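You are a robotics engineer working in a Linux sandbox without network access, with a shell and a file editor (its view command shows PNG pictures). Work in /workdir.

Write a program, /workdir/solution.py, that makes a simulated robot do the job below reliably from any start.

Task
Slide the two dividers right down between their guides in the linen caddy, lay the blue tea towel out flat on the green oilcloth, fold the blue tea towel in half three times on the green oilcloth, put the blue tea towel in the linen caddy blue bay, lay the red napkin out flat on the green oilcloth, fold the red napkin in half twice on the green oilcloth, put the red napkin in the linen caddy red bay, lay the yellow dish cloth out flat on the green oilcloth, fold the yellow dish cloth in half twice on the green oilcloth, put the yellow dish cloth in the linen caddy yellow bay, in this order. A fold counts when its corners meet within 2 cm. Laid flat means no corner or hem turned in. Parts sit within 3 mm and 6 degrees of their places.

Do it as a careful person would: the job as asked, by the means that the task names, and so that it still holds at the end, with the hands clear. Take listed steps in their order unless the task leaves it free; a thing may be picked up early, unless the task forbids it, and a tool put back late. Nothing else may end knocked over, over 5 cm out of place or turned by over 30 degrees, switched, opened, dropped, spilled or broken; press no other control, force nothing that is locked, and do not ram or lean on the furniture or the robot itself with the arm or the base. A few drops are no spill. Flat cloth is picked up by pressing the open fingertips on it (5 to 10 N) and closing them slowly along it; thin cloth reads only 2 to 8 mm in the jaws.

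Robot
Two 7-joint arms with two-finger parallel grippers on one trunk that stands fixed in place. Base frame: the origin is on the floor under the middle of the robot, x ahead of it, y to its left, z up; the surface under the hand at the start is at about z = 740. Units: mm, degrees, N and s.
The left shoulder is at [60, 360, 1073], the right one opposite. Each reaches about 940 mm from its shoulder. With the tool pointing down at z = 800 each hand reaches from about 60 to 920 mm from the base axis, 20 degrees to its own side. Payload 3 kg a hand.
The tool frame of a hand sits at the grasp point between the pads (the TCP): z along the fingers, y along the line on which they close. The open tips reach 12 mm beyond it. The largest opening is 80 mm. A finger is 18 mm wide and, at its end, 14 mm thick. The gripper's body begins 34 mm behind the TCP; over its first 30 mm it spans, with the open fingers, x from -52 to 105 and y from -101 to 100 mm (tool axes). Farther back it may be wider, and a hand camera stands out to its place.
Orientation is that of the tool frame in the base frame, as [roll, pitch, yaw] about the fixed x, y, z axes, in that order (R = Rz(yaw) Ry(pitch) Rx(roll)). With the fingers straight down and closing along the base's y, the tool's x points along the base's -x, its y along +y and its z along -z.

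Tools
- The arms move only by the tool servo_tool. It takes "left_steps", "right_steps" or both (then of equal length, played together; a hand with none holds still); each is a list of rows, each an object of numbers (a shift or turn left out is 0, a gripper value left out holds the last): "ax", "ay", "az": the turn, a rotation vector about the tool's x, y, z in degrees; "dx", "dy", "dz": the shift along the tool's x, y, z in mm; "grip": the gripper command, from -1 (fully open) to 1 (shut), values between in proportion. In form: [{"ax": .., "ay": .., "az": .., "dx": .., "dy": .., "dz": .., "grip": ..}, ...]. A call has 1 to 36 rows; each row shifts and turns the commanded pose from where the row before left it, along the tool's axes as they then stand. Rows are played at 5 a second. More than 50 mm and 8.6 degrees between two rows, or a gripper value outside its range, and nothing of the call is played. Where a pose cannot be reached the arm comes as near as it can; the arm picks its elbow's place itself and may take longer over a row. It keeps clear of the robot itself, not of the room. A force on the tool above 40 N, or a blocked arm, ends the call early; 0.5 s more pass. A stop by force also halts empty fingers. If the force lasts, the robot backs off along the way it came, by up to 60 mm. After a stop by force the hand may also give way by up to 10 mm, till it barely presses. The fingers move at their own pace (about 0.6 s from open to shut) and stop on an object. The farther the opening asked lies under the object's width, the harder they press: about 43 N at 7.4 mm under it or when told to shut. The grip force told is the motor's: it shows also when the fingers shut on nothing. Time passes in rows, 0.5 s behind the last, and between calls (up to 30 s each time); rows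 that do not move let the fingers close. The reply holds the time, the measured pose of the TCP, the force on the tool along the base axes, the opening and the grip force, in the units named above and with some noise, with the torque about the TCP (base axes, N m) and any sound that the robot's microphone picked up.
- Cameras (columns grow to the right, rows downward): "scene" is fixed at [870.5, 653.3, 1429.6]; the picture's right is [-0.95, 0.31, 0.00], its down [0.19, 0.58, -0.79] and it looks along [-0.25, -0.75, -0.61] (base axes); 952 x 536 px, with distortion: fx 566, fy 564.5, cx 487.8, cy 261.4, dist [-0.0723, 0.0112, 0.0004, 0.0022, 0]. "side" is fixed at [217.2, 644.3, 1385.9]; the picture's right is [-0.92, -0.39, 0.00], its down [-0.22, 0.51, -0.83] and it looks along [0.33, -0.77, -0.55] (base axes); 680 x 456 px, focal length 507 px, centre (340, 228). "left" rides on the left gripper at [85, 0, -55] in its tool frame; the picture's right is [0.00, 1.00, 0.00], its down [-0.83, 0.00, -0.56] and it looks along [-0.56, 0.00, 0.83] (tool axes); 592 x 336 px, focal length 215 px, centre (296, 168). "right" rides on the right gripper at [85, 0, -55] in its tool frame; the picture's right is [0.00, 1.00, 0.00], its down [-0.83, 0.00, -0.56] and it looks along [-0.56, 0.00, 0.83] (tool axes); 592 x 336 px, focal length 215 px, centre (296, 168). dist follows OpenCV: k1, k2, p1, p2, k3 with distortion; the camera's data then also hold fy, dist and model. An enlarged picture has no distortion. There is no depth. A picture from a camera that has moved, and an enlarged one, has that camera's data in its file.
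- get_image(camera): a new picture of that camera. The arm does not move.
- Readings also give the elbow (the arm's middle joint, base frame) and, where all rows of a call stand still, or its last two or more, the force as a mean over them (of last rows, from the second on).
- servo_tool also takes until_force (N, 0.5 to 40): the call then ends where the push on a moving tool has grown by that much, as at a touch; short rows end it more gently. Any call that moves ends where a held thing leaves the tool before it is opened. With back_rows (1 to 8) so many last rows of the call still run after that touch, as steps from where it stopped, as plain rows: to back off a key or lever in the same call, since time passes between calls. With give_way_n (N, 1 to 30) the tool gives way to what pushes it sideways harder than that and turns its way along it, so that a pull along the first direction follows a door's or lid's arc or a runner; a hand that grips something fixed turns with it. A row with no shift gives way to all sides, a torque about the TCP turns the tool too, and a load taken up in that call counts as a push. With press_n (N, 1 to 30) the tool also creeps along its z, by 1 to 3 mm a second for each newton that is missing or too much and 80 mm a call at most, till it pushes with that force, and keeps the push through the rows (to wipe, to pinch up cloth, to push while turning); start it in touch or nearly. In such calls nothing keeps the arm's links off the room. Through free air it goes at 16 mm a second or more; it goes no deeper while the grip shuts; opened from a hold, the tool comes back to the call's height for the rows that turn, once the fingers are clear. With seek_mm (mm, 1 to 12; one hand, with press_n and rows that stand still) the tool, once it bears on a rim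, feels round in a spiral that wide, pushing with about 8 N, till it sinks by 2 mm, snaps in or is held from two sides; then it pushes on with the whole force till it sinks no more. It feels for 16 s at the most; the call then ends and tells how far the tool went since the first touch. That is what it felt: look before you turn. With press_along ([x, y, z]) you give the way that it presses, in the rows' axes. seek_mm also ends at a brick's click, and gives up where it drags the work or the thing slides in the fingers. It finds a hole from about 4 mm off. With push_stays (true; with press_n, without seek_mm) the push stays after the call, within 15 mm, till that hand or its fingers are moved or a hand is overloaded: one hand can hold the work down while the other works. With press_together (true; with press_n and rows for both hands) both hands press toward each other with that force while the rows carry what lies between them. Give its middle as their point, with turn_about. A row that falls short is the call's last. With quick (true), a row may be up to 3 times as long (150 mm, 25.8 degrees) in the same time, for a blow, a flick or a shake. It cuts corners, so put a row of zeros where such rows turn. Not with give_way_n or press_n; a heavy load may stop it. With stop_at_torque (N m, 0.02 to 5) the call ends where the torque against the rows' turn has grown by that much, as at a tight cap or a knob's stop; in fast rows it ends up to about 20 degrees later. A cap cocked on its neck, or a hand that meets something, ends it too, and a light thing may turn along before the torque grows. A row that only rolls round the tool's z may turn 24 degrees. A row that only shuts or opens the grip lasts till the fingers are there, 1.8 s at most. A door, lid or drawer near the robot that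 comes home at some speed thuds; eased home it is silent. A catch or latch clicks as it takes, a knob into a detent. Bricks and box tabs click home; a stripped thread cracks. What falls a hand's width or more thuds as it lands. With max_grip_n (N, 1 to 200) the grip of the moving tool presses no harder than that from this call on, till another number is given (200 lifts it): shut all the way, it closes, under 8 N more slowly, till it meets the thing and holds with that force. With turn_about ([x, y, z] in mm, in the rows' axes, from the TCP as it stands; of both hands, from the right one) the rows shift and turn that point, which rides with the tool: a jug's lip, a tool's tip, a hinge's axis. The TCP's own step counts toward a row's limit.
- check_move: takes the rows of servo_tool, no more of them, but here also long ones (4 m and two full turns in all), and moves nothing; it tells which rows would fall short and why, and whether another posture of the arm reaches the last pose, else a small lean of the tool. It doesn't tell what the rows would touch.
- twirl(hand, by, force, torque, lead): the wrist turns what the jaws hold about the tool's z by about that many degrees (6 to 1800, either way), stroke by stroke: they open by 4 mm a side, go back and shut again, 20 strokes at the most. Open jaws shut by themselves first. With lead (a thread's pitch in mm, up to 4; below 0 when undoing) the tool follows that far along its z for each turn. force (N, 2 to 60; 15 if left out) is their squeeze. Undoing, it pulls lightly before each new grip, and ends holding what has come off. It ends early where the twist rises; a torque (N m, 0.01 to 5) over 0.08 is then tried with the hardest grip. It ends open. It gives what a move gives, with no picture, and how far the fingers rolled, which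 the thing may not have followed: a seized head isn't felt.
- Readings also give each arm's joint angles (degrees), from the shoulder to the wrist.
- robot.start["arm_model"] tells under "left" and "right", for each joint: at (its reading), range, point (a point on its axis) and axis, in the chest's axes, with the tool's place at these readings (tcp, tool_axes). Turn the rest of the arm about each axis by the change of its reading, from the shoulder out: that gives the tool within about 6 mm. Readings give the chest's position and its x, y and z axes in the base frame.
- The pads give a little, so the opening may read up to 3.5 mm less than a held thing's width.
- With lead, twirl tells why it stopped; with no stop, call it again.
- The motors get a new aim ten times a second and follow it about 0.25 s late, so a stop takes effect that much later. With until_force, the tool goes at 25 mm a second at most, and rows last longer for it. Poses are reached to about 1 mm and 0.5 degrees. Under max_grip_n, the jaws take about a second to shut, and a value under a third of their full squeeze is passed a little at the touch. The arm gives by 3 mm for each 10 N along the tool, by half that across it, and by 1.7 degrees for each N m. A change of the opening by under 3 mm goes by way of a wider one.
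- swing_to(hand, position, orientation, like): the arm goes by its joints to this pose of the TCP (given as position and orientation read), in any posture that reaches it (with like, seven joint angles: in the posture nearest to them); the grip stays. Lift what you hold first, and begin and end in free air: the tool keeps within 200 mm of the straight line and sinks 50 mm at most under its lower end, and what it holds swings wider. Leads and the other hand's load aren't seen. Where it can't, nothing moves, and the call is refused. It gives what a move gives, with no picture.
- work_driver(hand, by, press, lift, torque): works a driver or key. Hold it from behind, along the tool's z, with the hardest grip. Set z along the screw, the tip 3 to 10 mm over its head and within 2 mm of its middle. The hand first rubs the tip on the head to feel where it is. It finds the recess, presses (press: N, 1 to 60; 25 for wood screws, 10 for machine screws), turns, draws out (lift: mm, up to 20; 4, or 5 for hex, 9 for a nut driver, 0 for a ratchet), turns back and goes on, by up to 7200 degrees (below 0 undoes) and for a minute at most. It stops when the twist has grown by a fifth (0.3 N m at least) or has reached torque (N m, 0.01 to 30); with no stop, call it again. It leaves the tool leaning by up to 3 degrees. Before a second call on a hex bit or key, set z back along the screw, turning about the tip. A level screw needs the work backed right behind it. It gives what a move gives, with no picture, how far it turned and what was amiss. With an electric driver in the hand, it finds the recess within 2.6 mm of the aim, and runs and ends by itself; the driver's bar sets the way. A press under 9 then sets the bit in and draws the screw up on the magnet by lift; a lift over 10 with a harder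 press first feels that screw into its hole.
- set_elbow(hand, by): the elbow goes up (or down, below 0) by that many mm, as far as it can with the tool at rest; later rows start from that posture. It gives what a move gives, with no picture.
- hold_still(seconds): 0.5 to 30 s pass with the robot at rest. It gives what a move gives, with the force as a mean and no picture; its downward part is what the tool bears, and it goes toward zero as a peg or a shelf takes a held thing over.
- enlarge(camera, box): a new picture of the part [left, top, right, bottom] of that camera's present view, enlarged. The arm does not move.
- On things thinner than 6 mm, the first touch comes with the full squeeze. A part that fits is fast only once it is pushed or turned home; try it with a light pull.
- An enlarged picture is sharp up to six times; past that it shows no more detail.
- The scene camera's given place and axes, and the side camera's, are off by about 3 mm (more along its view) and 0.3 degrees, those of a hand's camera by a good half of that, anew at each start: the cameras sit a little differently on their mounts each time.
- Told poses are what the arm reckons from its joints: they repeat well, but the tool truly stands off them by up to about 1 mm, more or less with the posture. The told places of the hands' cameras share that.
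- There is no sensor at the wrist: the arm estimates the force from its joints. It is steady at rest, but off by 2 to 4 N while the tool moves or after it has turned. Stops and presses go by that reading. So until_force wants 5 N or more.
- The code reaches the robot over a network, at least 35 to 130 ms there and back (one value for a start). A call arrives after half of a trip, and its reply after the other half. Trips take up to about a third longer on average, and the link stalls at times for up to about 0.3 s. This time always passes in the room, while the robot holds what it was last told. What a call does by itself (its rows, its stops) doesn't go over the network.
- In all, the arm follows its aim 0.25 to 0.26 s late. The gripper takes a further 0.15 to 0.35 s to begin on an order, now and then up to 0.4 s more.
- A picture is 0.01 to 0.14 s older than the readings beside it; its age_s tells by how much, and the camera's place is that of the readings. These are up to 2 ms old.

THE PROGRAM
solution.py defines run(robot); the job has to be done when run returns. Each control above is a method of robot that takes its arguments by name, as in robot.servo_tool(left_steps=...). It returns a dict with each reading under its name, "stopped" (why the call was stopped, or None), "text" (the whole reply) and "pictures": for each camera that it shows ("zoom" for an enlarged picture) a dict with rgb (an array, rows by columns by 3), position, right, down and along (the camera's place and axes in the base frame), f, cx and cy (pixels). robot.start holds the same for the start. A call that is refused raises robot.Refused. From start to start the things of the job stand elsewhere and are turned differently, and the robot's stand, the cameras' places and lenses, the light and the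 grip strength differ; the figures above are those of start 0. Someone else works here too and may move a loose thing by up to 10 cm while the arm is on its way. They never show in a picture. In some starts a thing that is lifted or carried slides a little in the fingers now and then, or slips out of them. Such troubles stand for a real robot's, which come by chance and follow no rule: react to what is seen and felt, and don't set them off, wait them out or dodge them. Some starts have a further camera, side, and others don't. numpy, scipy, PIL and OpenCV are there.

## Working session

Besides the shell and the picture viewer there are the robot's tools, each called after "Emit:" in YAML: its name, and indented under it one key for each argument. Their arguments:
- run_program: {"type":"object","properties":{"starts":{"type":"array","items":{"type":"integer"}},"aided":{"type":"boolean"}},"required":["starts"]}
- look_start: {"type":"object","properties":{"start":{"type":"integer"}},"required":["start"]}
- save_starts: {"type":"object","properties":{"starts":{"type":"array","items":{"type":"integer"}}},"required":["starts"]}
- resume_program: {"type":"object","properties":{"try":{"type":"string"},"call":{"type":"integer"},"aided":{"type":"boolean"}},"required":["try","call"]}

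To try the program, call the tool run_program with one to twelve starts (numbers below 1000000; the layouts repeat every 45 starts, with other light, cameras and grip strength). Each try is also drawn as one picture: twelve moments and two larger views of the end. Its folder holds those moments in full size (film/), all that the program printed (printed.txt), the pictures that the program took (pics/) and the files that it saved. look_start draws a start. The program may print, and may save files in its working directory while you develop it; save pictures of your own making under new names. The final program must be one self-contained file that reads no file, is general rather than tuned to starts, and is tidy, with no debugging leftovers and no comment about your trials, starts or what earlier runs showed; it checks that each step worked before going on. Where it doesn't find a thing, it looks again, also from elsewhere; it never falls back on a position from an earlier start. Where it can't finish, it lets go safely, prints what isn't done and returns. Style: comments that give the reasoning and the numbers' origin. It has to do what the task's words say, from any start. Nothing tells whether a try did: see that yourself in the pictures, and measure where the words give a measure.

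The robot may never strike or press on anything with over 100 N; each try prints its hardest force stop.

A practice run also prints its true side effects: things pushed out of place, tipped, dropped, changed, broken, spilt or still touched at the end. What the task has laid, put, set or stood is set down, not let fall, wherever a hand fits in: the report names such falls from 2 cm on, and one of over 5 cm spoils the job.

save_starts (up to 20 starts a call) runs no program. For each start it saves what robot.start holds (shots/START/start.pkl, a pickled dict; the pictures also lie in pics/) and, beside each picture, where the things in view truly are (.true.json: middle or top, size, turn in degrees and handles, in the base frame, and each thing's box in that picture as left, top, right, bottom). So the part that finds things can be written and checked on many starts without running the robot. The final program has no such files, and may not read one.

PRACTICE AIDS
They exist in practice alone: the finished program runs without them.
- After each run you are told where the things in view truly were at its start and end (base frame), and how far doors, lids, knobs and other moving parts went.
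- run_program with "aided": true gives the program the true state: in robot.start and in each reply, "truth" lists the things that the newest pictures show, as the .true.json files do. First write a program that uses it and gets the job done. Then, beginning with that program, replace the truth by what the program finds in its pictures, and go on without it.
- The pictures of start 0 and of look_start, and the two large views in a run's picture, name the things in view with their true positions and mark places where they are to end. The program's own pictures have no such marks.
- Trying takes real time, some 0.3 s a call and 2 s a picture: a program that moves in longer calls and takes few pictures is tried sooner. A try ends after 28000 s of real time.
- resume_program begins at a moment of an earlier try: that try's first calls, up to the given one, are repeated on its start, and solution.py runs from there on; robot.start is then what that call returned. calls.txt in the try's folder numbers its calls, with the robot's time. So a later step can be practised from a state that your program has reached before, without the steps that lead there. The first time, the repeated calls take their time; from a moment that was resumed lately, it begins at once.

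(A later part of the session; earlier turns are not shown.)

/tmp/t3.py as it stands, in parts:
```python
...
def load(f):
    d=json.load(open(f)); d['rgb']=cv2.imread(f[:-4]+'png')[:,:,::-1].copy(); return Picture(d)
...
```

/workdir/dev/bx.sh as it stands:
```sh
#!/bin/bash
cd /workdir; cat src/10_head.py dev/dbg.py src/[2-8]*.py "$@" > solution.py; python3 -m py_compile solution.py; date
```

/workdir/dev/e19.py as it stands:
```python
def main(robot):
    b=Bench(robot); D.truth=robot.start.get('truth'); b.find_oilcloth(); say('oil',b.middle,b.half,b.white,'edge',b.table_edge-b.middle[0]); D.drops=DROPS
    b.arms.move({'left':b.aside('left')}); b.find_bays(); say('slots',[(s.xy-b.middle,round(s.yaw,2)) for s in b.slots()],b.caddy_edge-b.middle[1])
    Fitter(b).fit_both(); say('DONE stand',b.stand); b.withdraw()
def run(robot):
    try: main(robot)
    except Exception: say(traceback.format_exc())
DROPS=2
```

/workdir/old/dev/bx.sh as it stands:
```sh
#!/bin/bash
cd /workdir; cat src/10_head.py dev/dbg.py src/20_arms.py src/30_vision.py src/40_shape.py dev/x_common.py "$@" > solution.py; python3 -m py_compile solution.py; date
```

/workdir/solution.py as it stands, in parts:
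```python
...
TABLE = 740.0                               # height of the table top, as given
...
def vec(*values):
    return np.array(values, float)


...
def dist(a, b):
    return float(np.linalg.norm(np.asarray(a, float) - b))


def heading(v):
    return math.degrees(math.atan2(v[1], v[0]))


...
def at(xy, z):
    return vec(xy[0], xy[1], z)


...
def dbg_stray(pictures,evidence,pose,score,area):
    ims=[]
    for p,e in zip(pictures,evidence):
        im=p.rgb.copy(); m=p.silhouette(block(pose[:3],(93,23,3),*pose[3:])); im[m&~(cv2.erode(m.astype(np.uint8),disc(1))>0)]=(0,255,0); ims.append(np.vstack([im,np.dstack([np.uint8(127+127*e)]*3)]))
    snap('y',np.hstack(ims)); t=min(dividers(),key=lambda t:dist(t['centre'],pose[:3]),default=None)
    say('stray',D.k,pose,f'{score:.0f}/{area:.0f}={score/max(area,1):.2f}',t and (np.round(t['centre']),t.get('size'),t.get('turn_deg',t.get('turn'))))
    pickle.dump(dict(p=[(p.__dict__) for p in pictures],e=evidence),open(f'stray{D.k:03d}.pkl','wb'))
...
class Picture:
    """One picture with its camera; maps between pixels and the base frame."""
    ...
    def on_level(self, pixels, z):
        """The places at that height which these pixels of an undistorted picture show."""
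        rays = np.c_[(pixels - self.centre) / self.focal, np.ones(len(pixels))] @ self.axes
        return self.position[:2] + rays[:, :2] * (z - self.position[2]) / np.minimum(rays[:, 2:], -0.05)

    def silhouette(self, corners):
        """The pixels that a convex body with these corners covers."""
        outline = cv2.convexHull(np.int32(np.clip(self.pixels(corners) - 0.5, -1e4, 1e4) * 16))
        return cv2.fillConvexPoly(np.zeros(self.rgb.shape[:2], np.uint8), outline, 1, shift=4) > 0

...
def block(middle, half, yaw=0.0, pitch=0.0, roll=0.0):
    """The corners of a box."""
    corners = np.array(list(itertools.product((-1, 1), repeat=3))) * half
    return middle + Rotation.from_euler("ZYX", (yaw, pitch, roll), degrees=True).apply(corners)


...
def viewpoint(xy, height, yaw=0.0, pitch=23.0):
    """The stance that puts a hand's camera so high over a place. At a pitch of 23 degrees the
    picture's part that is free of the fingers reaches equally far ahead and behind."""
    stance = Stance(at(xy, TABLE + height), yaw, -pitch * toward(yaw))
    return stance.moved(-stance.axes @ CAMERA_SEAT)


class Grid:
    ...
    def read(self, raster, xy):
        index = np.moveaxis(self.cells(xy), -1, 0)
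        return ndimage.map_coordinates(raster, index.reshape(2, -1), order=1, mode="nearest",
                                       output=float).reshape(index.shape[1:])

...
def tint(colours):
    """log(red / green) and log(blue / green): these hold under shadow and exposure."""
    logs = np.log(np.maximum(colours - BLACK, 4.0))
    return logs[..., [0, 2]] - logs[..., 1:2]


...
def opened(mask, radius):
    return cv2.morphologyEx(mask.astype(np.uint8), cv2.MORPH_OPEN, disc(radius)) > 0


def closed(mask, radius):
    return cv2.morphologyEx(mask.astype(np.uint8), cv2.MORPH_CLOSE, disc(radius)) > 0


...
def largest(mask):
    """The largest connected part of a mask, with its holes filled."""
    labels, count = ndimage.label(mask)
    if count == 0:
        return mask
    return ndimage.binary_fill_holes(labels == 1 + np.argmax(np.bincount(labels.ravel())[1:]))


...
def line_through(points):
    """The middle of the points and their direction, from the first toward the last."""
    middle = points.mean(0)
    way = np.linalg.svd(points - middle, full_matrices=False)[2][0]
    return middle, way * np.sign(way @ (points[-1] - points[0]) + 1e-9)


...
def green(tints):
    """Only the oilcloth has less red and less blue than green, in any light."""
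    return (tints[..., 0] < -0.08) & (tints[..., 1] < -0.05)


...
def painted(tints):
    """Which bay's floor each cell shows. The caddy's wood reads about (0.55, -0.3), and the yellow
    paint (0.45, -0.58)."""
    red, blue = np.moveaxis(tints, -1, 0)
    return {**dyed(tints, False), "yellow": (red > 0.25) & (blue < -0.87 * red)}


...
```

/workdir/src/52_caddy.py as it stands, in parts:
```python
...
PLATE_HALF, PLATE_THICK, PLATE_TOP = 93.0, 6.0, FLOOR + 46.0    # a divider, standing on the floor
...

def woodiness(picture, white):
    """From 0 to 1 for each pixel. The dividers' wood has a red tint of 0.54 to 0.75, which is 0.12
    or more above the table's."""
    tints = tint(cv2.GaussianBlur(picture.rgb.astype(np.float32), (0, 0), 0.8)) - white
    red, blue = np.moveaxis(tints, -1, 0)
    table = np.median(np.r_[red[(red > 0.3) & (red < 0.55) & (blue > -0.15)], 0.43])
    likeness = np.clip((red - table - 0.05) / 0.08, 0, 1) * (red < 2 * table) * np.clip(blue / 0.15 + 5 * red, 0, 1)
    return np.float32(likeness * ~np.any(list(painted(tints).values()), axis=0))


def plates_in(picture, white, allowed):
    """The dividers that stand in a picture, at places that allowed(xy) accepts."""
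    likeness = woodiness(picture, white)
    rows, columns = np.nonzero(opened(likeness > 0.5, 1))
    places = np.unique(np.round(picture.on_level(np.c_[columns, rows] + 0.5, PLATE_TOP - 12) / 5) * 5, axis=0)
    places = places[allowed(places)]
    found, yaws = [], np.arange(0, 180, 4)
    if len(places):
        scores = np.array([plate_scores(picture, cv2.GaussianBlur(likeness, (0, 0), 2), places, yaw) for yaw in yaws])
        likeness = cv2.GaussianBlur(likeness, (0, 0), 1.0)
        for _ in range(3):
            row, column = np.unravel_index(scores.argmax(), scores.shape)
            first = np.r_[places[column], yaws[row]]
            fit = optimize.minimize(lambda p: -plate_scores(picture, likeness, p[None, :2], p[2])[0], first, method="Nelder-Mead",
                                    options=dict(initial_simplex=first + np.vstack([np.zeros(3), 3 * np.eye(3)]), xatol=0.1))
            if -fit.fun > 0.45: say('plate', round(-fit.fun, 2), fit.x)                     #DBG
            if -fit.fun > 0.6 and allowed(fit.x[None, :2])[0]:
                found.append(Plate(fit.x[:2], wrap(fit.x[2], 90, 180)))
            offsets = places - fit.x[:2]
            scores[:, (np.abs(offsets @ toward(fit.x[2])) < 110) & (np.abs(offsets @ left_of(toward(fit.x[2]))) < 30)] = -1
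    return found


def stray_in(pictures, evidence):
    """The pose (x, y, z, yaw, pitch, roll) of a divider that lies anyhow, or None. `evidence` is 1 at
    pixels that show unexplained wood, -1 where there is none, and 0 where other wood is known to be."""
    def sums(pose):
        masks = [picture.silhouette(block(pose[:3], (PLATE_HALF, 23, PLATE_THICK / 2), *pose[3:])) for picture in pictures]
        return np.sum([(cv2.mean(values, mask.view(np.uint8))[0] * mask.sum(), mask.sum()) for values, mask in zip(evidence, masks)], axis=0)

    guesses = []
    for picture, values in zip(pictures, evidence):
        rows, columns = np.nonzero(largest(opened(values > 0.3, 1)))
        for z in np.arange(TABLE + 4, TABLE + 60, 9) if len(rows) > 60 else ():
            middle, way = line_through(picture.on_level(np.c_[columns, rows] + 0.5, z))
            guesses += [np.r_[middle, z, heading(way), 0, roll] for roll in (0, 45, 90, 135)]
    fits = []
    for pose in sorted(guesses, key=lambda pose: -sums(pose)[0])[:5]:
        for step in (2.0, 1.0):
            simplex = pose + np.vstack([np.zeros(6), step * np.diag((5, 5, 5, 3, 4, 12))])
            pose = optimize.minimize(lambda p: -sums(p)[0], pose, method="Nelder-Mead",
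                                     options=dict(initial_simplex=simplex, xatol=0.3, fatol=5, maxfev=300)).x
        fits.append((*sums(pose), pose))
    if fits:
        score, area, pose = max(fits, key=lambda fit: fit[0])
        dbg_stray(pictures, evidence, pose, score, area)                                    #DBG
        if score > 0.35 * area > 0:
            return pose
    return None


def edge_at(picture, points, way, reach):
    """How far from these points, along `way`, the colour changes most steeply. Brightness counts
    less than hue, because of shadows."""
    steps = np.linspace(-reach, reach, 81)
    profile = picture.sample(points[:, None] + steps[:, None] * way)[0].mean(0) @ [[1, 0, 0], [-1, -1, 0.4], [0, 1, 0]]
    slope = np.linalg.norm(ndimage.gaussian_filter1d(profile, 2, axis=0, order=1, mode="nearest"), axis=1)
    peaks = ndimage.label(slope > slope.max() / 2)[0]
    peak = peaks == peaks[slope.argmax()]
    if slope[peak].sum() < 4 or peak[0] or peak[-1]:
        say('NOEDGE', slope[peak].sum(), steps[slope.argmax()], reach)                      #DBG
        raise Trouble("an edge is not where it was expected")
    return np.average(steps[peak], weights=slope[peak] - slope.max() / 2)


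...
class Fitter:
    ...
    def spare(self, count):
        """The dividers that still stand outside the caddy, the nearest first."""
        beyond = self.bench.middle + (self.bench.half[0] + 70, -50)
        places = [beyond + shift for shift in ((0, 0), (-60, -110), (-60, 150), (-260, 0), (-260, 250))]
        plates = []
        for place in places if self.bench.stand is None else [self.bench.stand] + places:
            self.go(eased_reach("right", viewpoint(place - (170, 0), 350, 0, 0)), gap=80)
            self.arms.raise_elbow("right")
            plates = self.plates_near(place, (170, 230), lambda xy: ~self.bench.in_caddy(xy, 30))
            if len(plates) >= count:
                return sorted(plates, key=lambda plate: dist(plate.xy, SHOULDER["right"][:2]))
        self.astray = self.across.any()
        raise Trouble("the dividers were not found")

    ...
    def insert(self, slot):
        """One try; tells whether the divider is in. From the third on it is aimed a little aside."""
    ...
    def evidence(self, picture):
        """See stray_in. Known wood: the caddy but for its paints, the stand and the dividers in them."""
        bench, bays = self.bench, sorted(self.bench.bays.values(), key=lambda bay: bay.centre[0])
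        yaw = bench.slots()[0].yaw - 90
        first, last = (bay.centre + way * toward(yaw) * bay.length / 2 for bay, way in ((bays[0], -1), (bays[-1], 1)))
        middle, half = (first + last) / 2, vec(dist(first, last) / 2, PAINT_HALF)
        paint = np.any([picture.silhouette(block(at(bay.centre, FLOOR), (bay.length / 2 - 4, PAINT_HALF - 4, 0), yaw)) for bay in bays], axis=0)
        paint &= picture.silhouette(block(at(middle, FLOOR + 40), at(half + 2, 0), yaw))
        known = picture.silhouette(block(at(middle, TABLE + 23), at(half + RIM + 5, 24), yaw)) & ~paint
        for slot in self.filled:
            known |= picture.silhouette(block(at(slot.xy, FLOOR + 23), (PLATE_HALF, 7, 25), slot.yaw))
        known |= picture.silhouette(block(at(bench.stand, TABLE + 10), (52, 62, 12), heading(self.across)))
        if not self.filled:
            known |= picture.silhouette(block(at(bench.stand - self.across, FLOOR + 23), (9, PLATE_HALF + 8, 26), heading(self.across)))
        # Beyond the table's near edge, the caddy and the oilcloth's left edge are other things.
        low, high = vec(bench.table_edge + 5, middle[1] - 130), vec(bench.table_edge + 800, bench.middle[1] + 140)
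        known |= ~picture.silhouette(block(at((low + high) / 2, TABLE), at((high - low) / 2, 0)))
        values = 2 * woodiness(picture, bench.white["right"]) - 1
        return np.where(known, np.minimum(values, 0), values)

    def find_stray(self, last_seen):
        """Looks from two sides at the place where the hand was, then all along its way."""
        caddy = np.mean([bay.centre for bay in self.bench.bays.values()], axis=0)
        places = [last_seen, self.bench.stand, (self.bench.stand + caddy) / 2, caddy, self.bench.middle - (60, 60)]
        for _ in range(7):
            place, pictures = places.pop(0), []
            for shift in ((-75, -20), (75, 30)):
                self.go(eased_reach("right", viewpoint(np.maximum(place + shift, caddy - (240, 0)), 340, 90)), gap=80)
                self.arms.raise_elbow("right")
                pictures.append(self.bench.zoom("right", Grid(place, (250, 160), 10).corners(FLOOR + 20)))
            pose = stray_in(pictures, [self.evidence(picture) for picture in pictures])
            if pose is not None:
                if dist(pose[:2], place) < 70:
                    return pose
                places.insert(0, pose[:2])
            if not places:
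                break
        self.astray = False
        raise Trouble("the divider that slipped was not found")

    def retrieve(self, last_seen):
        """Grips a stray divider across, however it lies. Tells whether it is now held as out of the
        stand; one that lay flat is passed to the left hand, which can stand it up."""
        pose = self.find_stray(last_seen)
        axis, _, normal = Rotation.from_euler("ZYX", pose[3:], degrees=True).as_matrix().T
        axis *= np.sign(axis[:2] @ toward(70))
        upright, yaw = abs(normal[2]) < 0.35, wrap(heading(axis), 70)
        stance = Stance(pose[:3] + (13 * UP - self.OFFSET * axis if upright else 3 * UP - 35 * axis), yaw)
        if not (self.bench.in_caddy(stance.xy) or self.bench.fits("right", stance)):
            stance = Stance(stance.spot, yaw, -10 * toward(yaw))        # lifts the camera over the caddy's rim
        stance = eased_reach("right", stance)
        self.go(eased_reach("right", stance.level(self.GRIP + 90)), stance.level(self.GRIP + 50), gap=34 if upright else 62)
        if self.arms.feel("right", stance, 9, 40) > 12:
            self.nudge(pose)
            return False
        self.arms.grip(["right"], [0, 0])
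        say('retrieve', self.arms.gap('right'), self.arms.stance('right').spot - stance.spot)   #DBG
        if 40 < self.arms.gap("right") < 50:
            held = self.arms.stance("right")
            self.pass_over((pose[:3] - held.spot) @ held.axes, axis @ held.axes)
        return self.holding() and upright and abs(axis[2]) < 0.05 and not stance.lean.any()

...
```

```bash
cd /workdir && python3 - <<'E'
import cv2,numpy as np,glob
fs=['runs/049_start21/v005_y.jpg','runs/049_start16/v009_y.jpg']
ims=[cv2.imread(f) for f in fs]; print([i.shape for i in ims])
cv2.imwrite('view/a.png',np.vstack([cv2.resize(i,(1000,568)) for i in ims]))
E
sed -n 24,46p runs/049_start16/log.txt | cut -c1-150
```

```text
[(672, 1184, 3), (672, 1184, 3)]
[62 t=91 r=78] stray 10 [ 937.9 -544.9  761.7  129.4    8.9   77.3] 0/149=0.00 (array([ 767., -117.,  769.]), [186.0, 6.0, 46.0], None)
[66 t=94 r=82] stray 11 [ 853.1 -567.6  751.9   21.5   -7.4   64.2] -191/2649=-0.07 (array([ 767., -117.,  769.]), [186.0, 6.0, 46.0], None)
[70 t=98 r=87] stray 12 [ 283.2 -170.1  594.6   91.1    3.1  102.4] -18/2589=-0.01 (array([ 375., -141.,  763.]), [186.0, 6.0, 46.0], None)
[70 t=98 r=87] FIT the divider that slipped was not found
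[72 t=103 r=89] plate 0.9 [ 769.3 -116.9   88.7]
[74 t=104 r=91] plate 0.94 [ 768.9 -114.8   88.7]
[76 t=106 r=92] plate 0.93 [ 770.9 -115.5   89.3]
[78 t=108 r=94] plate 0.97 [ 768.2 -118.9   88.7]
[80 t=110 r=96] plate 0.92 [ 376.3 -142.3   90.3]
[82 t=112 r=97] plate 0.54 [375.  -83.2  90.8]
[82 t=112 r=97] FIT the dividers were not found
[84 t=116 r=99] elbow right [63.2, 16.2, -4.1, 106.0, -10.7, 77.8, -26.9]
[85 t=116 r=100] FIT the arms would meet
[87 t=117 r=101] FIT the arms would meet
[91 t=119 r=103] FIT the arms would meet
[93 t=120 r=104] FIT the arms would meet
[95 t=121 r=105] FIT the arms would meet
[99 t=123 r=107] FIT the arms would meet
[102 t=125 r=109] SHORT {'right': (array([503. , 465.4, 996.2]), 90.0, array([14.2,  3.4]), array([353.9, 414.7, 996.1]), [70.8, 65.5, 1.1, 28.3, -9.9
[102 t=125 r=109] FIT an arm fell short
[103 t=126 r=110] SHORT {'right': (array([354.4, 451.5, 996.2]), 90.0, array([10.2,  5.2]), array([353.8, 414.7, 996.2]), [70.8, 65.5, 1.1, 28.3, -9.9
[103 t=126 r=110] FIT an arm fell short
[104 t=127 r=110] SHORT {'right': (array([354.4, 451.5, 996.2]), 90.0, array([10.2,  5.2]), array([353.8, 414.7, 996.2]), [70.8, 65.5, 1.1, 28.3, -9.9
```

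View /workdir/view/a.png

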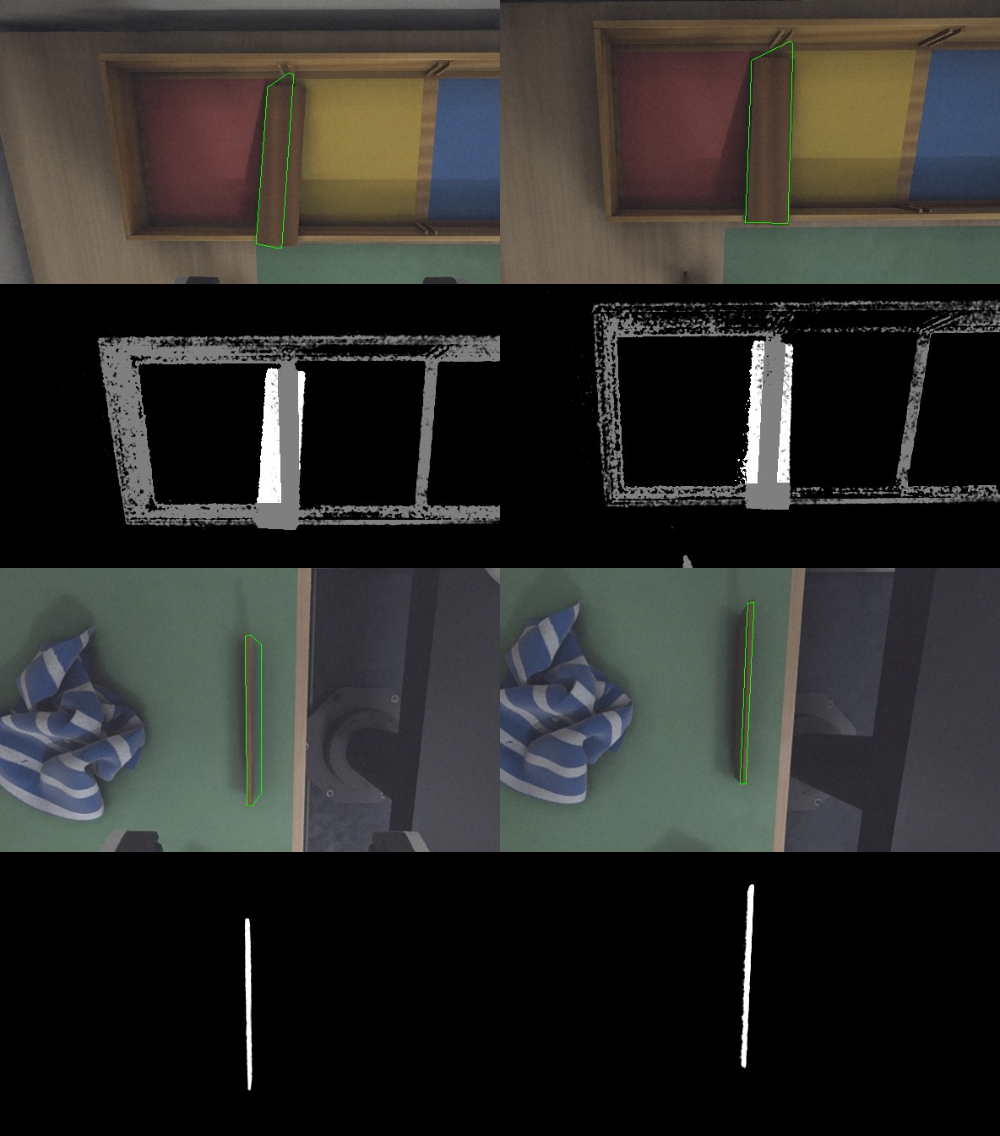

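```bash
cd /workdir && python3 - <<'E'
p='src/52_caddy.py'; s=open(p).read()
a=s.index("def woodiness("); b=s.index("def plates_in(")
s=s[:a]+'''def woodiness(picture, white, on_green=False):
    """From 0 to 1 for each pixel. The dividers' wood has a red tint of 0.54 to 0.75, which is 0.12
    or more above the table's; lit by the oilcloth, it falls to 0.25."""
    tints = tint(cv2.GaussianBlur(picture.rgb.astype(np.float32), (0, 0), 0.8)) - white
    red, blue = np.moveaxis(tints, -1, 0)
    table = np.median(np.r_[red[(red > 0.3) & (red < 0.55) & (blue > -0.15)], 0.43])
    likeness = np.clip((red - table - 0.05) / 0.08, 0, 1) * (red < 2 * table) * np.clip(blue / 0.15 + 5 * red, 0, 1)
    likeness *= ~np.any(list(painted(tints).values()), axis=0)
    return np.float32(np.where(on_green, np.clip(red / 0.1 - 1, 0, 1) * (blue < 0.08), likeness))


'''+s[b:]
a=s.index("    def sums(pose):"); b=s.index("def edge_at(")
s=s[:a]+'''    def sums(pose):
        masks = [picture.silhouette(block(pose[:3], (PLATE_HALF, 23, PLATE_THICK / 2), *pose[3:])) for picture in pictures]
        return np.sum([(values[mask].sum(), mask.sum()) for values, mask in zip(evidence, masks)], axis=0)

    def cost(pose):
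        return -sums(pose)[0]

    guesses = {}
    for picture, values in zip(pictures, evidence):
        wood = opened(values > 0.3, 1)
        rows, columns = np.nonzero(wood & largest(closed(wood, 16)))
        for z in np.arange(TABLE + 4, TABLE + 60, 9) if len(rows) > 60 else ():
            middle, way = line_through(picture.on_level(np.c_[columns, rows] + 0.5, z))
            for roll, pitch in itertools.product((0, 45, 90, 135), (-12, 0, 12)):
                guesses.setdefault(roll, []).append(np.r_[middle, z, heading(way), pitch, roll])
    fits = []
    for pose in [pose for poses in guesses.values() for pose in sorted(poses, key=cost)[:2]]:
        for step in (2.0, 1.0):
            simplex = pose + np.vstack([np.zeros(6), step * np.diag((5, 5, 5, 3, 4, 12))])
            pose = optimize.minimize(cost, pose, method="Nelder-Mead",
                                     options=dict(initial_simplex=simplex, xatol=0.3, fatol=5, maxfev=250)).x
        if TABLE - 6 < pose[2] < TABLE + 70:
            fits.append(pose)
    if fits:
        pose = min(fits, key=cost)
        score, area = sums(pose)
        dbg_stray(pictures, evidence, pose, score, area)                                    #DBG
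        if score > max(0.25 * area, 1000):
            return pose
    return None


'''+s[b:]
s=s.replace('''        values = 2 * woodiness(picture, bench.white["right"]) - 1''','''        on_green = picture.silhouette(block(at(bench.middle, TABLE), at(bench.half - 5, 0)))
        values = 2 * woodiness(picture, bench.white["right"], on_green & ~known) - 1''')
s=s.replace("((0, 0), (-60, -110), (-60, 150), (-260, 0), (-260, 250))","((0, 0), (-60, -110), (-60, 130), (-170, 0))")
s=s.replace('''        places = [last_seen, self.bench.stand, (self.bench.stand + caddy) / 2, caddy, self.bench.middle - (60, 60)]
''','''        places = [last_seen, self.bench.stand, (self.bench.stand + caddy) / 2, caddy, self.bench.middle - (100, 30)]
        low, high = caddy - (200, 0), self.bench.middle + (330, 60)
''')
s=s.replace("place, pictures = places.pop(0), []","place, pictures = np.clip(places.pop(0), low, high), []")
s=s.replace("viewpoint(np.maximum(place + shift, caddy - (240, 0)), 340, 90)","viewpoint(place + shift, 340, 90)")
s=s.replace("for shift in ((-75, -20), (75, 30)):","for shift in ((-75, 0), (75, 40)):")
s=s.replace("if dist(pose[:2], place) < 70:","if dist(np.clip(pose[:2], low, high), place) < 70:")
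open(p,'w').write(s)
E
dev/bx.sh dev/e19.py; mkdir -p /tmp/w && cd /tmp/w && cat > /tmp/t.py <<'E'
import sys,pickle,time; sys.path.insert(0,'/workdir')
from solution import *
import solution
solution.dbg_stray=lambda p,e,pose,s,a: print(pose,s,a)
for f,wh,og in (('049_start21/stray005',None,0),('049_start16/stray006',None,0),('049_start16/stray009',(-0.25,-0.25),1)):
    d=pickle.load(open(f'/workdir/runs/{f}.pkl','rb')); ps=[]
    for q in d['p']:
        p=Picture.__new__(Picture); p.__dict__=q; ps.append(p)
    e=d['e']
    if og:
        e=[]
        for p in ps:
            t=tint(cv2.GaussianBlur(p.rgb.astype(np.float32),(0,0),0.8)); g=p.silhouette(block(vec(521,-140,740),(195,230,0))); w=np.median(t[g&green(t)],0)
            print(w,(t-w)[168,285:315:3].round(2).tolist()); e.append(np.where(g,2*woodiness(p,w,g)-1,-1).astype(np.float32))
    t=time.time(); stray_in(ps,e); print(time.time()-t)
E
python3 /tmp/t.py
```

```text
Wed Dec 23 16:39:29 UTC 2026
[ 677.2 -431.4  763.7   86.6  -13.7  174.7] 7212.33203125 18933.0
1.7332077026367188
[ 729.3 -259.3  741.6   90.9    1.3  163.9] 13646.73095703125 15738.0
1.7988836765289307
[-0.3 -0.2] [[0.07000000029802322, 0.019999999552965164], [0.15000000596046448, 0.009999999776482582], [0.5299999713897705, -0.05999999865889549], [0.5899999737739563, -0.07999999821186066], [0.4699999988079071, -0.009999999776482582], [0.1599999964237213, 0.029999999329447746], [0.009999999776482582, 0.03999999910593033], [0.03999999910593033, 0.03999999910593033], [0.029999999329447746, 0.03999999910593033], [0.03999999910593033, 0.03999999910593033]]
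[-0.3 -0.2] [[0.3700000047683716, -0.05999999865889549], [0.49000000953674316, -0.07000000029802322], [0.5400000214576721, -0.07000000029802322], [0.5099999904632568, -0.05999999865889549], [0.1599999964237213, -0.009999999776482582], [0.009999999776482582, 0.009999999776482582], [0.009999999776482582, 0.029999999329447746], [0.019999999552965164, 0.03999999910593033], [0.019999999552965164, 0.019999999552965164], [-0.0, 0.019999999552965164]]
[ 377.1 -139.6  765.1   90.1   -0.2   90.5] 6006.750244140625 6205.0
2.1609907150268555
```

```bash
cd /workdir && sed -i 's/else 3 \* UP - 35 \* axis/else 5 * UP - 35 * axis/' src/52_caddy.py && dev/bx.sh dev/e19.py && cat > dev/an50.py <<'E'
import sys,glob,re
for f in sorted(glob.glob(f'/workdir/runs/{sys.argv[1]}_start*/log.txt')):
    out=[]
    for l in open(f):
        m=re.match(r'\[\d+ t=(\d+) r=\d+\] +(.*)',l)
        if not m:
            if 'Error' in l or 'Trouble:' in l: out.append(l.strip()[-70:])
            continue
        t,x=m.groups(); x=re.sub(r' +',' ',x).replace('[ ','[')
        if x.startswith('DROP'): out.append(f'{t}DROP')
        elif x.startswith('stray'):
            v=re.search(r'stray (\d+) \[(.*?)\] .*=(\S+) (?:\(array\(\[(.*?)\]|None)',x); p=[float(a) for a in v[2].split()]
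            tr=[float(a) for a in v[4].split(',')] if v[4] else [0,0,0]
            out.append(f'y{v[1]}(z{tr[2]:.0f} e{p[0]-tr[0]:.0f},{p[1]-tr[1]:.0f},{p[2]-tr[2]:.0f} p{p[4]:.0f} r{p[5]%180:.0f} {v[3]})')
        elif x.startswith('retrieve'): out.append('g'+x.split()[1])
        elif x.startswith('pass'): out.append('pass'+x.split()[1])
        elif x.startswith('down'): out.append('down'+re.search(r'\[.* (\S+) ?\]',x)[1])
        elif x.startswith('seated'): out.append('S'+x[7:])
        elif x.startswith('STOP'): out.append('SLIP' if 'left the' in x else x[:80])
        elif x.startswith('FIT') and 'purpose' not in x and 'stopped in' not in x: out.append('!'+x[4:40])
        elif x.startswith(('NUDGE','DONE')): out.append(x.split()[0]+t)
    print(f.split('/')[-2][4:],' '.join(out))
E
```

```text
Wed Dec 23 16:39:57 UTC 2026
```

Emit:
run_program:
  starts: [16,21,37,7,34,0,8,27]
  aided: true

```text
start 16: the program ran to its end; ended at 221 s after 142 calls; force stops 0; side effects: none; picture: runs/050_start16/film.png
truly, at the start (base frame, mm): divider middle [772.0, -115.0, 769.0], turned 88.0 degrees; divider middle [822.0, -117.0, 769.0], turned 88.0 degrees; blue tea towel middle [593.0, -131.0, 760.0], its own corners [[551.0, -251.0, 748.0], [540.0, -155.0, 741.0], [622.0, -43.0, 741.0], [694.0, -155.0, 743.0]], 24% lying open; green oilcloth top [521.0, -140.0, 740.0], turned 90.0 degrees; linen caddy blue bay top [426.0, -495.0, 746.0], turned 90.0 degrees; red napkin middle [440.0, 146.0, 757.0], its own corners [[445.0, 92.0, 741.0], [522.0, 170.0, 781.0], [449.0, 272.0, 741.0], [340.0, 132.0, 741.0]], 30% lying open; linen caddy red bay top [764.0, -495.0, 746.0], turned 90.0 degrees; yellow dish cloth middle [739.0, 181.0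, 754.0], its own corners [[842.0, 221.0, 744.0], [796.0, 224.0, 741.0], [665.0, 151.0, 741.0], [771.0, 78.0, 742.0]], 34% lying open; linen caddy yellow bay top [586.0, -495.0, 746.0], turned 90.0 degrees; green baguette pizza middle [516.0, 411.0, 761.0], turned 88.0 degrees; linen caddy middle [604.0, -495.0, 762.0], turned -90.0 degrees; serving board middle [516.0, 445.0, 746.0], turned 90.0 degrees; red baguette pizza middle [516.0, 479.0, 761.0], turned 93.0 degrees; divider stand middle [797.0, -116.0, 750.0], turned 88.0 degrees
truly, at the end (base frame, mm): divider middle [502.0, -495.0, 769.0], turned 90.0 degrees; divider middle [670.0, -495.0, 769.0], turned 90.0 degrees; blue tea towel middle [593.0, -131.0, 760.0], its own corners [[551.0, -251.0, 748.0], [540.0, -155.0, 741.0], [622.0, -43.0, 741.0], [694.0, -155.0, 743.0]], 24% lying open; green oilcloth top [521.0, -140.0, 740.0], turned 90.0 degrees; linen caddy blue bay top [426.0, -495.0, 746.0], turned 90.0 degrees; red napkin middle [440.0, 146.0, 757.0], its own corners [[445.0, 92.0, 741.0], [522.0, 170.0, 781.0], [449.0, 272.0, 741.0], [340.0, 132.0, 741.0]], 30% lying open; linen caddy red bay top [764.0, -495.0, 746.0], turned 90.0 degrees; yellow dish cloth middle [739.0, 181.0, 754.0], its own corners [[842.0, 221.0, 744.0], [796.0, 224.0, 741.0], [665.0, 151.0, 741.0], [771.0, 78.0, 742.0]], 34% lying open; linen caddy yellow bay top [586.0, -495.0, 746.0], turned 90.0 degrees; linen caddy middle [604.0, -495.0, 762.0], turned -90.0 degrees

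start 21: the program ran to its end; ended at 142 s after 106 calls; force stops 0; side effects: none; picture: runs/050_start21/film.png
truly, at the start (base frame, mm): divider middle [737.0, -182.0, 769.0], turned 115.0 degrees; divider middle [783.0, -161.0, 769.0], turned 115.0 degrees; blue tea towel middle [543.0, -86.0, 759.0], its own corners [[506.0, -220.0, 741.0], [495.0, -91.0, 741.0], [531.0, 3.0, 741.0], [699.0, -84.0, 742.0]], 31% lying open; green oilcloth top [521.0, -90.0, 740.0], turned 90.0 degrees; linen caddy blue bay top [426.0, -445.0, 746.0], turned 90.0 degrees; red napkin middle [449.0, 225.0, 757.0], its own corners [[456.0, 135.0, 741.0], [545.0, 235.0, 767.0], [465.0, 358.0, 762.0], [364.0, 179.0, 741.0]], 33% lying open; linen caddy red bay top [764.0, -445.0, 746.0], turned 90.0 degrees; yellow dish cloth middle [717.0, 257.0, 756.0], its own corners [[811.0, 267.0, 749.0], [755.0, 297.0, 741.0], [644.0, 250.0, 742.0], [735.0, 147.0, 741.0]], 26% lying open; linen caddy yellow bay top [586.0, -445.0, 746.0], turned 90.0 degrees; linen caddy middle [604.0, -445.0, 762.0], turned -90.0 degrees; green baguette pizza middle [516.0, 461.0, 761.0], turned 88.0 degrees; divider stand middle [760.0, -172.0, 750.0], turned 115.0 degrees; serving board middle [516.0, 495.0, 746.0], turned 90.0 degrees; red baguette pizza middle [516.0, 529.0, 761.0], turned 93.0 degrees
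truly, at the end (base frame, mm): divider middle [502.0, -444.0, 769.0], turned 90.0 degrees; divider middle [670.0, -445.0, 769.0], turned 90.0 degrees; blue tea towel middle [543.0, -86.0, 759.0], its own corners [[506.0, -220.0, 741.0], [495.0, -91.0, 741.0], [531.0, 3.0, 741.0], [699.0, -84.0, 742.0]], 31% lying open; green oilcloth top [521.0, -90.0, 740.0], turned 90.0 degrees; linen caddy blue bay top [426.0, -445.0, 746.0], turned 90.0 degrees; red napkin middle [449.0, 225.0, 757.0], its own corners [[456.0, 135.0, 741.0], [545.0, 235.0, 767.0], [465.0, 358.0, 762.0], [364.0, 179.0, 741.0]], 33% lying open; linen caddy red bay top [764.0, -445.0, 746.0], turned 90.0 degrees; yellow dish cloth middle [717.0, 257.0, 756.0], its own corners [[811.0, 267.0, 749.0], [755.0, 297.0, 741.0], [644.0, 250.0, 742.0], [735.0, 147.0, 741.0]], 26% lying open; linen caddy yellow bay top [586.0, -445.0, 746.0], turned 90.0 degrees; linen caddy middle [604.0, -445.0, 762.0], turned -90.0 degrees; divider stand middle [745.0, -179.0, 750.0], turned 116.0 degrees

start 37: the program ran to its end; ended at 189 s after 118 calls; force stops 0; side effects: none; picture: runs/050_start37/film.png
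truly, at the start (base frame, mm): divider middle [722.0, -200.0, 769.0], turned 83.0 degrees; divider middle [771.0, -206.0, 769.0], turned 83.0 degrees; blue tea towel middle [537.0, -37.0, 759.0], its own corners [[537.0, -165.0, 741.0], [492.0, -54.0, 741.0], [553.0, 59.0, 741.0], [669.0, -44.0, 742.0]], 26% lying open; green oilcloth top [471.0, -90.0, 740.0], turned 90.0 degrees; linen caddy blue bay top [376.0, -445.0, 746.0], turned 90.0 degrees; red napkin middle [383.0, 268.0, 756.0], its own corners [[417.0, 203.0, 741.0], [484.0, 296.0, 764.0], [403.0, 397.0, 741.0], [296.0, 241.0, 742.0]], 35% lying open; linen caddy red bay top [714.0, -445.0, 746.0], turned 90.0 degrees; yellow dish cloth middle [635.0, 275.0, 756.0], its own corners [[736.0, 316.0, 755.0], [673.0, 325.0, 742.0], [626.0, 250.0, 795.0], [650.0, 166.0, 745.0]], 27% lying open; linen caddy yellow bay top [536.0, -445.0, 746.0], turned 90.0 degrees; linen caddy middle [554.0, -445.0, 762.0], turned -90.0 degrees; divider stand middle [746.0, -203.0, 750.0], turned 83.0 degrees; green baguette pizza middle [466.0, 461.0, 761.0], turned 88.0 degrees; serving board middle [466.0, 495.0, 746.0], turned 90.0 degrees; red baguette pizza middle [466.0, 529.0, 761.0], turned 93.0 degrees
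truly, at the end (base frame, mm): divider middle [452.0, -445.0, 769.0], turned 90.0 degrees; divider middle [620.0, -444.0, 769.0], turned 90.0 degrees; blue tea towel middle [537.0, -37.0, 759.0], its own corners [[537.0, -165.0, 741.0], [492.0, -54.0, 741.0], [553.0, 59.0, 741.0], [669.0, -44.0, 742.0]], 26% lying open; green oilcloth top [471.0, -90.0, 740.0], turned 90.0 degrees; linen caddy blue bay top [376.0, -445.0, 746.0], turned 90.0 degrees; red napkin middle [383.0, 268.0, 756.0], its own corners [[417.0, 203.0, 741.0], [484.0, 296.0, 764.0], [403.0, 397.0, 741.0], [296.0, 241.0, 742.0]], 35% lying open; linen caddy red bay top [714.0, -445.0, 746.0], turned 90.0 degrees; yellow dish cloth middle [635.0, 275.0, 756.0], its own corners [[736.0, 316.0, 755.0], [673.0, 325.0, 742.0], [626.0, 250.0, 795.0], [650.0, 166.0, 745.0]], 27% lying open; linen caddy yellow bay top [536.0, -445.0, 746.0], turned 90.0 degrees; linen caddy middle [554.0, -445.0, 762.0], turned -90.0 degrees; divider stand middle [747.0, -203.0, 750.0], turned 84.0 degrees

start 7: the program ran to its end; ended at 184 s after 112 calls; force stops 0; side effects: none; picture: runs/050_start7/film.png
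truly, at the start (base frame, mm): divider middle [754.0, -278.0, 769.0], turned 95.0 degrees; divider middle [803.0, -273.0, 769.0], turned 95.0 degrees; blue tea towel middle [555.0, -158.0, 759.0], its own corners [[504.0, -269.0, 742.0], [502.0, -147.0, 741.0], [591.0, -59.0, 741.0], [684.0, -224.0, 743.0]], 27% lying open; green oilcloth top [521.0, -140.0, 740.0], turned 90.0 degrees; linen caddy blue bay top [426.0, -495.0, 746.0], turned 90.0 degrees; red napkin middle [439.0, 152.0, 757.0], its own corners [[453.0, 68.0, 741.0], [496.0, 188.0, 764.0], [456.0, 297.0, 753.0], [383.0, 146.0, 741.0]], 37% lying open; linen caddy red bay top [764.0, -495.0, 746.0], turned 90.0 degrees; yellow dish cloth middle [690.0, 189.0, 755.0], its own corners [[800.0, 207.0, 742.0], [734.0, 235.0, 741.0], [589.0, 221.0, 741.0], [705.0, 71.0, 742.0]], 38% lying open; linen caddy yellow bay top [586.0, -495.0, 746.0], turned 90.0 degrees; linen caddy middle [604.0, -495.0, 762.0], turned -90.0 degrees; divider stand middle [779.0, -275.0, 750.0], turned 95.0 degrees; green baguette pizza middle [516.0, 411.0, 761.0], turned 88.0 degrees
truly, at the end (base frame, mm): divider middle [502.0, -495.0, 769.0], turned 90.0 degrees; divider middle [670.0, -495.0, 769.0], turned 90.0 degrees; blue tea towel middle [555.0, -158.0, 759.0], its own corners [[504.0, -269.0, 742.0], [502.0, -147.0, 741.0], [591.0, -59.0, 741.0], [684.0, -224.0, 743.0]], 27% lying open; green oilcloth top [521.0, -140.0, 740.0], turned 90.0 degrees; linen caddy blue bay top [426.0, -495.0, 746.0], turned 90.0 degrees; red napkin middle [439.0, 152.0, 757.0], its own corners [[453.0, 68.0, 741.0], [496.0, 188.0, 764.0], [456.0, 297.0, 753.0], [383.0, 146.0, 741.0]], 37% lying open; linen caddy red bay top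 [764.0, -495.0, 746.0], turned 90.0 degrees; yellow dish cloth middle [690.0, 189.0, 755.0], its own corners [[800.0, 207.0, 742.0], [734.0, 235.0, 741.0], [589.0, 221.0, 741.0], [705.0, 71.0, 742.0]], 38% lying open; linen caddy yellow bay top [586.0, -495.0, 746.0], turned 90.0 degrees; linen caddy middle [604.0, -495.0, 762.0], turned -90.0 degrees; divider stand middle [767.0, -276.0, 750.0], turned 96.0 degrees

start 34: the program ran to its end; ended at 256 s after 160 calls; force stops 0; side effects: none; picture: runs/050_start34/film.png
truly, at the start (base frame, mm): divider middle [715.0, -163.0, 769.0], turned 104.0 degrees; divider middle [763.0, -152.0, 769.0], turned 104.0 degrees; blue tea towel middle [509.0, -77.0, 761.0], its own corners [[488.0, -201.0, 742.0], [445.0, -87.0, 741.0], [526.0, 28.0, 741.0], [641.0, -109.0, 744.0]], 24% lying open; green oilcloth top [471.0, -90.0, 740.0], turned 90.0 degrees; linen caddy blue bay top [376.0, -445.0, 746.0], turned 90.0 degrees; red napkin middle [389.0, 190.0, 757.0], its own corners [[397.0, 114.0, 741.0], [487.0, 174.0, 768.0], [404.0, 259.0, 758.0], [329.0, 143.0, 742.0]], 31% lying open; linen caddy red bay top [714.0, -445.0, 746.0], turned 90.0 degrees; yellow dish cloth middle [651.0, 233.0, 754.0], its own corners [[754.0, 284.0, 745.0], [698.0, 284.0, 741.0], [629.0, 185.0, 741.0], [700.0, 136.0, 742.0]], 39% lying open; linen caddy yellow bay top [536.0, -445.0, 746.0], turned 90.0 degrees; linen caddy middle [554.0, -445.0, 762.0], turned -90.0 degrees; divider stand middle [739.0, -157.0, 750.0], turned 104.0 degrees; green baguette pizza middle [466.0, 461.0, 761.0], turned 88.0 degrees
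truly, at the end (base frame, mm): divider middle [452.0, -445.0, 769.0], turned 90.0 degrees; divider middle [620.0, -444.0, 769.0], turned 90.0 degrees; blue tea towel middle [509.0, -77.0, 761.0], its own corners [[488.0, -201.0, 742.0], [445.0, -87.0, 741.0], [526.0, 28.0, 741.0], [641.0, -109.0, 744.0]], 24% lying open; green oilcloth top [471.0, -90.0, 740.0], turned 90.0 degrees; linen caddy blue bay top [376.0, -445.0, 746.0], turned 90.0 degrees; red napkin middle [389.0, 190.0, 757.0], its own corners [[397.0, 114.0, 741.0], [487.0, 174.0, 768.0], [404.0, 259.0, 758.0], [329.0, 143.0, 742.0]], 31% lying open; linen caddy red bay top [714.0, -445.0, 746.0], turned 90.0 degrees; yellow dish cloth middle [651.0, 233.0, 754.0], its own corners [[754.0, 284.0, 745.0], [698.0, 284.0, 741.0], [629.0, 185.0, 741.0], [700.0, 136.0, 742.0]], 39% lying open; linen caddy yellow bay top [536.0, -445.0, 746.0], turned 90.0 degrees; linen caddy middle [554.0, -445.0, 762.0], turned -90.0 degrees; divider stand middle [739.0, -157.0, 750.0], turned 104.0 degrees

start 0: the program ran to its end; ended at 195 s after 122 calls; force stops 0; side effects: none; picture: runs/050_start0/film.png
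truly, at the start (base frame, mm): divider middle [848.0, -209.0, 769.0], turned 127.0 degrees; divider middle [888.0, -179.0, 769.0], turned 127.0 degrees; blue tea towel middle [556.0, -70.0, 759.0], its own corners [[541.0, -188.0, 742.0], [501.0, -84.0, 741.0], [529.0, 46.0, 741.0], [687.0, -107.0, 746.0]], 26% lying open; green oilcloth top [571.0, -90.0, 740.0], turned 90.0 degrees; linen caddy blue bay top [476.0, -445.0, 746.0], turned 90.0 degrees; red napkin middle [502.0, 259.0, 763.0], its own corners [[526.0, 204.0, 741.0], [572.0, 306.0, 763.0], [511.0, 393.0, 741.0], [426.0, 203.0, 741.0]], 31% lying open; linen caddy red bay top [814.0, -445.0, 746.0], turned 90.0 degrees; yellow dish cloth middle [747.0, 242.0, 756.0], its own corners [[845.0, 229.0, 749.0], [793.0, 272.0, 741.0], [667.0, 242.0, 741.0], [727.0, 134.0, 741.0]], 26% lying open; linen caddy yellow bay top [636.0, -445.0, 746.0], turned 90.0 degrees; linen caddy middle [654.0, -445.0, 762.0], turned -90.0 degrees
truly, at the end (base frame, mm): divider middle [552.0, -444.0, 769.0], turned 90.0 degrees; divider middle [720.0, -444.0, 769.0], turned 90.0 degrees; blue tea towel middle [556.0, -70.0, 759.0], its own corners [[541.0, -188.0, 742.0], [501.0, -84.0, 741.0], [529.0, 46.0, 741.0], [687.0, -107.0, 746.0]], 26% lying open; green oilcloth top [571.0, -90.0, 740.0], turned 90.0 degrees; linen caddy blue bay top [476.0, -445.0, 746.0], turned 90.0 degrees; red napkin middle [502.0, 259.0, 763.0], its own corners [[526.0, 204.0, 741.0], [572.0, 306.0, 763.0], [511.0, 393.0, 741.0], [426.0, 203.0, 741.0]], 31% lying open; linen caddy red bay top [814.0, -445.0, 746.0], turned 90.0 degrees; yellow dish cloth middle [747.0, 242.0, 756.0], its own corners [[845.0, 229.0, 749.0], [793.0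, 272.0, 741.0], [667.0, 242.0, 741.0], [727.0, 134.0, 741.0]], 26% lying open; linen caddy yellow bay top [636.0, -445.0, 746.0], turned 90.0 degrees; linen caddy middle [654.0, -445.0, 762.0], turned -90.0 degrees; divider stand middle [848.0, -210.0, 750.0], turned 127.0 degrees

start 8: the program ran to its end; ended at 175 s after 114 calls; force stops 0; side effects: none; picture: runs/050_start8/film.png
truly, at the start (base frame, mm): divider middle [808.0, -97.0, 769.0], turned 61.0 degrees; divider middle [851.0, -122.0, 769.0], turned 61.0 degrees; blue tea towel middle [533.0, -28.0, 761.0], its own corners [[522.0, -151.0, 744.0], [485.0, -39.0, 741.0], [535.0, 70.0, 741.0], [578.0, -43.0, 769.0]], 26% lying open; linen caddy blue bay top [426.0, -395.0, 746.0], turned 90.0 degrees; red napkin middle [457.0, 321.0, 759.0], its own corners [[476.0, 256.0, 742.0], [537.0, 334.0, 744.0], [450.0, 465.0, 741.0], [359.0, 277.0, 741.0]], 35% lying open; linen caddy red bay top [764.0, -395.0, 746.0], turned 90.0 degrees; yellow dish cloth middle [736.0, 306.0, 754.0], its own corners [[843.0, 338.0, 741.0], [770.0, 353.0, 742.0], [678.0, 230.0, 741.0], [755.0, 205.0, 743.0]], 33% lying open; linen caddy yellow bay top [586.0, -395.0, 746.0], turned 90.0 degrees; linen caddy middle [604.0, -395.0, 762.0], turned -90.0 degrees; divider stand middle [829.0, -109.0, 750.0], turned 61.0 degrees; green baguette pizza middle [516.0, 511.0, 761.0], turned 88.0 degrees
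truly, at the end (base frame, mm): divider middle [503.0, -395.0, 769.0], turned 90.0 degrees; divider middle [671.0, -394.0, 769.0], turned 90.0 degrees; blue tea towel middle [533.0, -28.0, 761.0], its own corners [[522.0, -151.0, 744.0], [485.0, -39.0, 741.0], [535.0, 70.0, 741.0], [578.0, -43.0, 769.0]], 26% lying open; linen caddy blue bay top [426.0, -395.0, 746.0], turned 90.0 degrees; red napkin middle [457.0, 321.0, 759.0], its own corners [[476.0, 256.0, 742.0], [537.0, 334.0, 744.0], [450.0, 465.0, 741.0], [359.0, 277.0, 741.0]], 35% lying open; linen caddy red bay top [764.0, -395.0, 746.0], turned 90.0 degrees; yellow dish cloth middle [736.0, 306.0, 754.0], its own corners [[843.0, 338.0, 741.0], [770.0, 353.0, 742.0], [678.0, 230.0, 741.0], [755.0, 205.0, 743.0]], 33% lying open; linen caddy yellow bay top [586.0, -395.0, 746.0], turned 90.0 degrees; linen caddy middle [604.0, -395.0, 762.0], turned -90.0 degrees

start 27: the program ran to its end; ended at 191 s after 133 calls; force stops 0; side effects: none; picture: runs/050_start27/film.png
truly, at the start (base frame, mm): divider middle [797.0, -247.0, 769.0], turned 68.0 degrees; divider middle [844.0, -265.0, 769.0], turned 68.0 degrees; blue tea towel middle [515.0, -111.0, 761.0], its own corners [[477.0, -211.0, 747.0], [477.0, -111.0, 741.0], [505.0, -13.0, 741.0], [603.0, -208.0, 743.0]], 22% lying open; green oilcloth top [521.0, -140.0, 740.0], turned 90.0 degrees; linen caddy blue bay top [426.0, -495.0, 746.0], turned 90.0 degrees; red napkin middle [450.0, 225.0, 757.0], its own corners [[459.0, 177.0, 741.0], [540.0, 241.0, 756.0], [474.0, 364.0, 741.0], [346.0, 191.0, 741.0]], 34% lying open; linen caddy red bay top [764.0, -495.0, 746.0], turned 90.0 degrees; yellow dish cloth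 middle [719.0, 204.0, 755.0], its own corners [[819.0, 237.0, 752.0], [763.0, 243.0, 741.0], [719.0, 162.0, 767.0], [717.0, 86.0, 747.0]], 28% lying open; linen caddy yellow bay top [586.0, -495.0, 746.0], turned 90.0 degrees; linen caddy middle [604.0, -495.0, 762.0], turned -90.0 degrees; divider stand middle [820.0, -256.0, 750.0], turned 68.0 degrees; green baguette pizza middle [516.0, 411.0, 761.0], turned 88.0 degrees
truly, at the end (base frame, mm): divider middle [503.0, -494.0, 769.0], turned 90.0 degrees; divider middle [671.0, -495.0, 769.0], turned 90.0 degrees; blue tea towel middle [515.0, -111.0, 761.0], its own corners [[477.0, -211.0, 747.0], [477.0, -111.0, 741.0], [505.0, -13.0, 741.0], [603.0, -208.0, 743.0]], 22% lying open; green oilcloth top [521.0, -140.0, 740.0], turned 90.0 degrees; linen caddy blue bay top [426.0, -494.0, 746.0], turned 90.0 degrees; red napkin middle [450.0, 225.0, 757.0], its own corners [[459.0, 177.0, 741.0], [540.0, 241.0, 756.0], [474.0, 364.0, 741.0], [346.0, 191.0, 741.0]], 34% lying open; linen caddy red bay top [764.0, -494.0, 746.0], turned 90.0 degrees; yellow dish cloth middle [719.0, 204.0, 755.0], its own corners [[819.0, 237.0, 752.0], [763.0, 243.0, 741.0], [719.0, 162.0, 767.0], [717.0, 86.0, 747.0]], 28% lying open; linen caddy yellow bay top [586.0, -494.0, 746.0], turned 90.0 degrees; linen caddy middle [604.0, -494.0, 762.0], turned -90.0 degrees; divider stand middle [817.0, -255.0, 750.0], turned 68.0 degrees
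```

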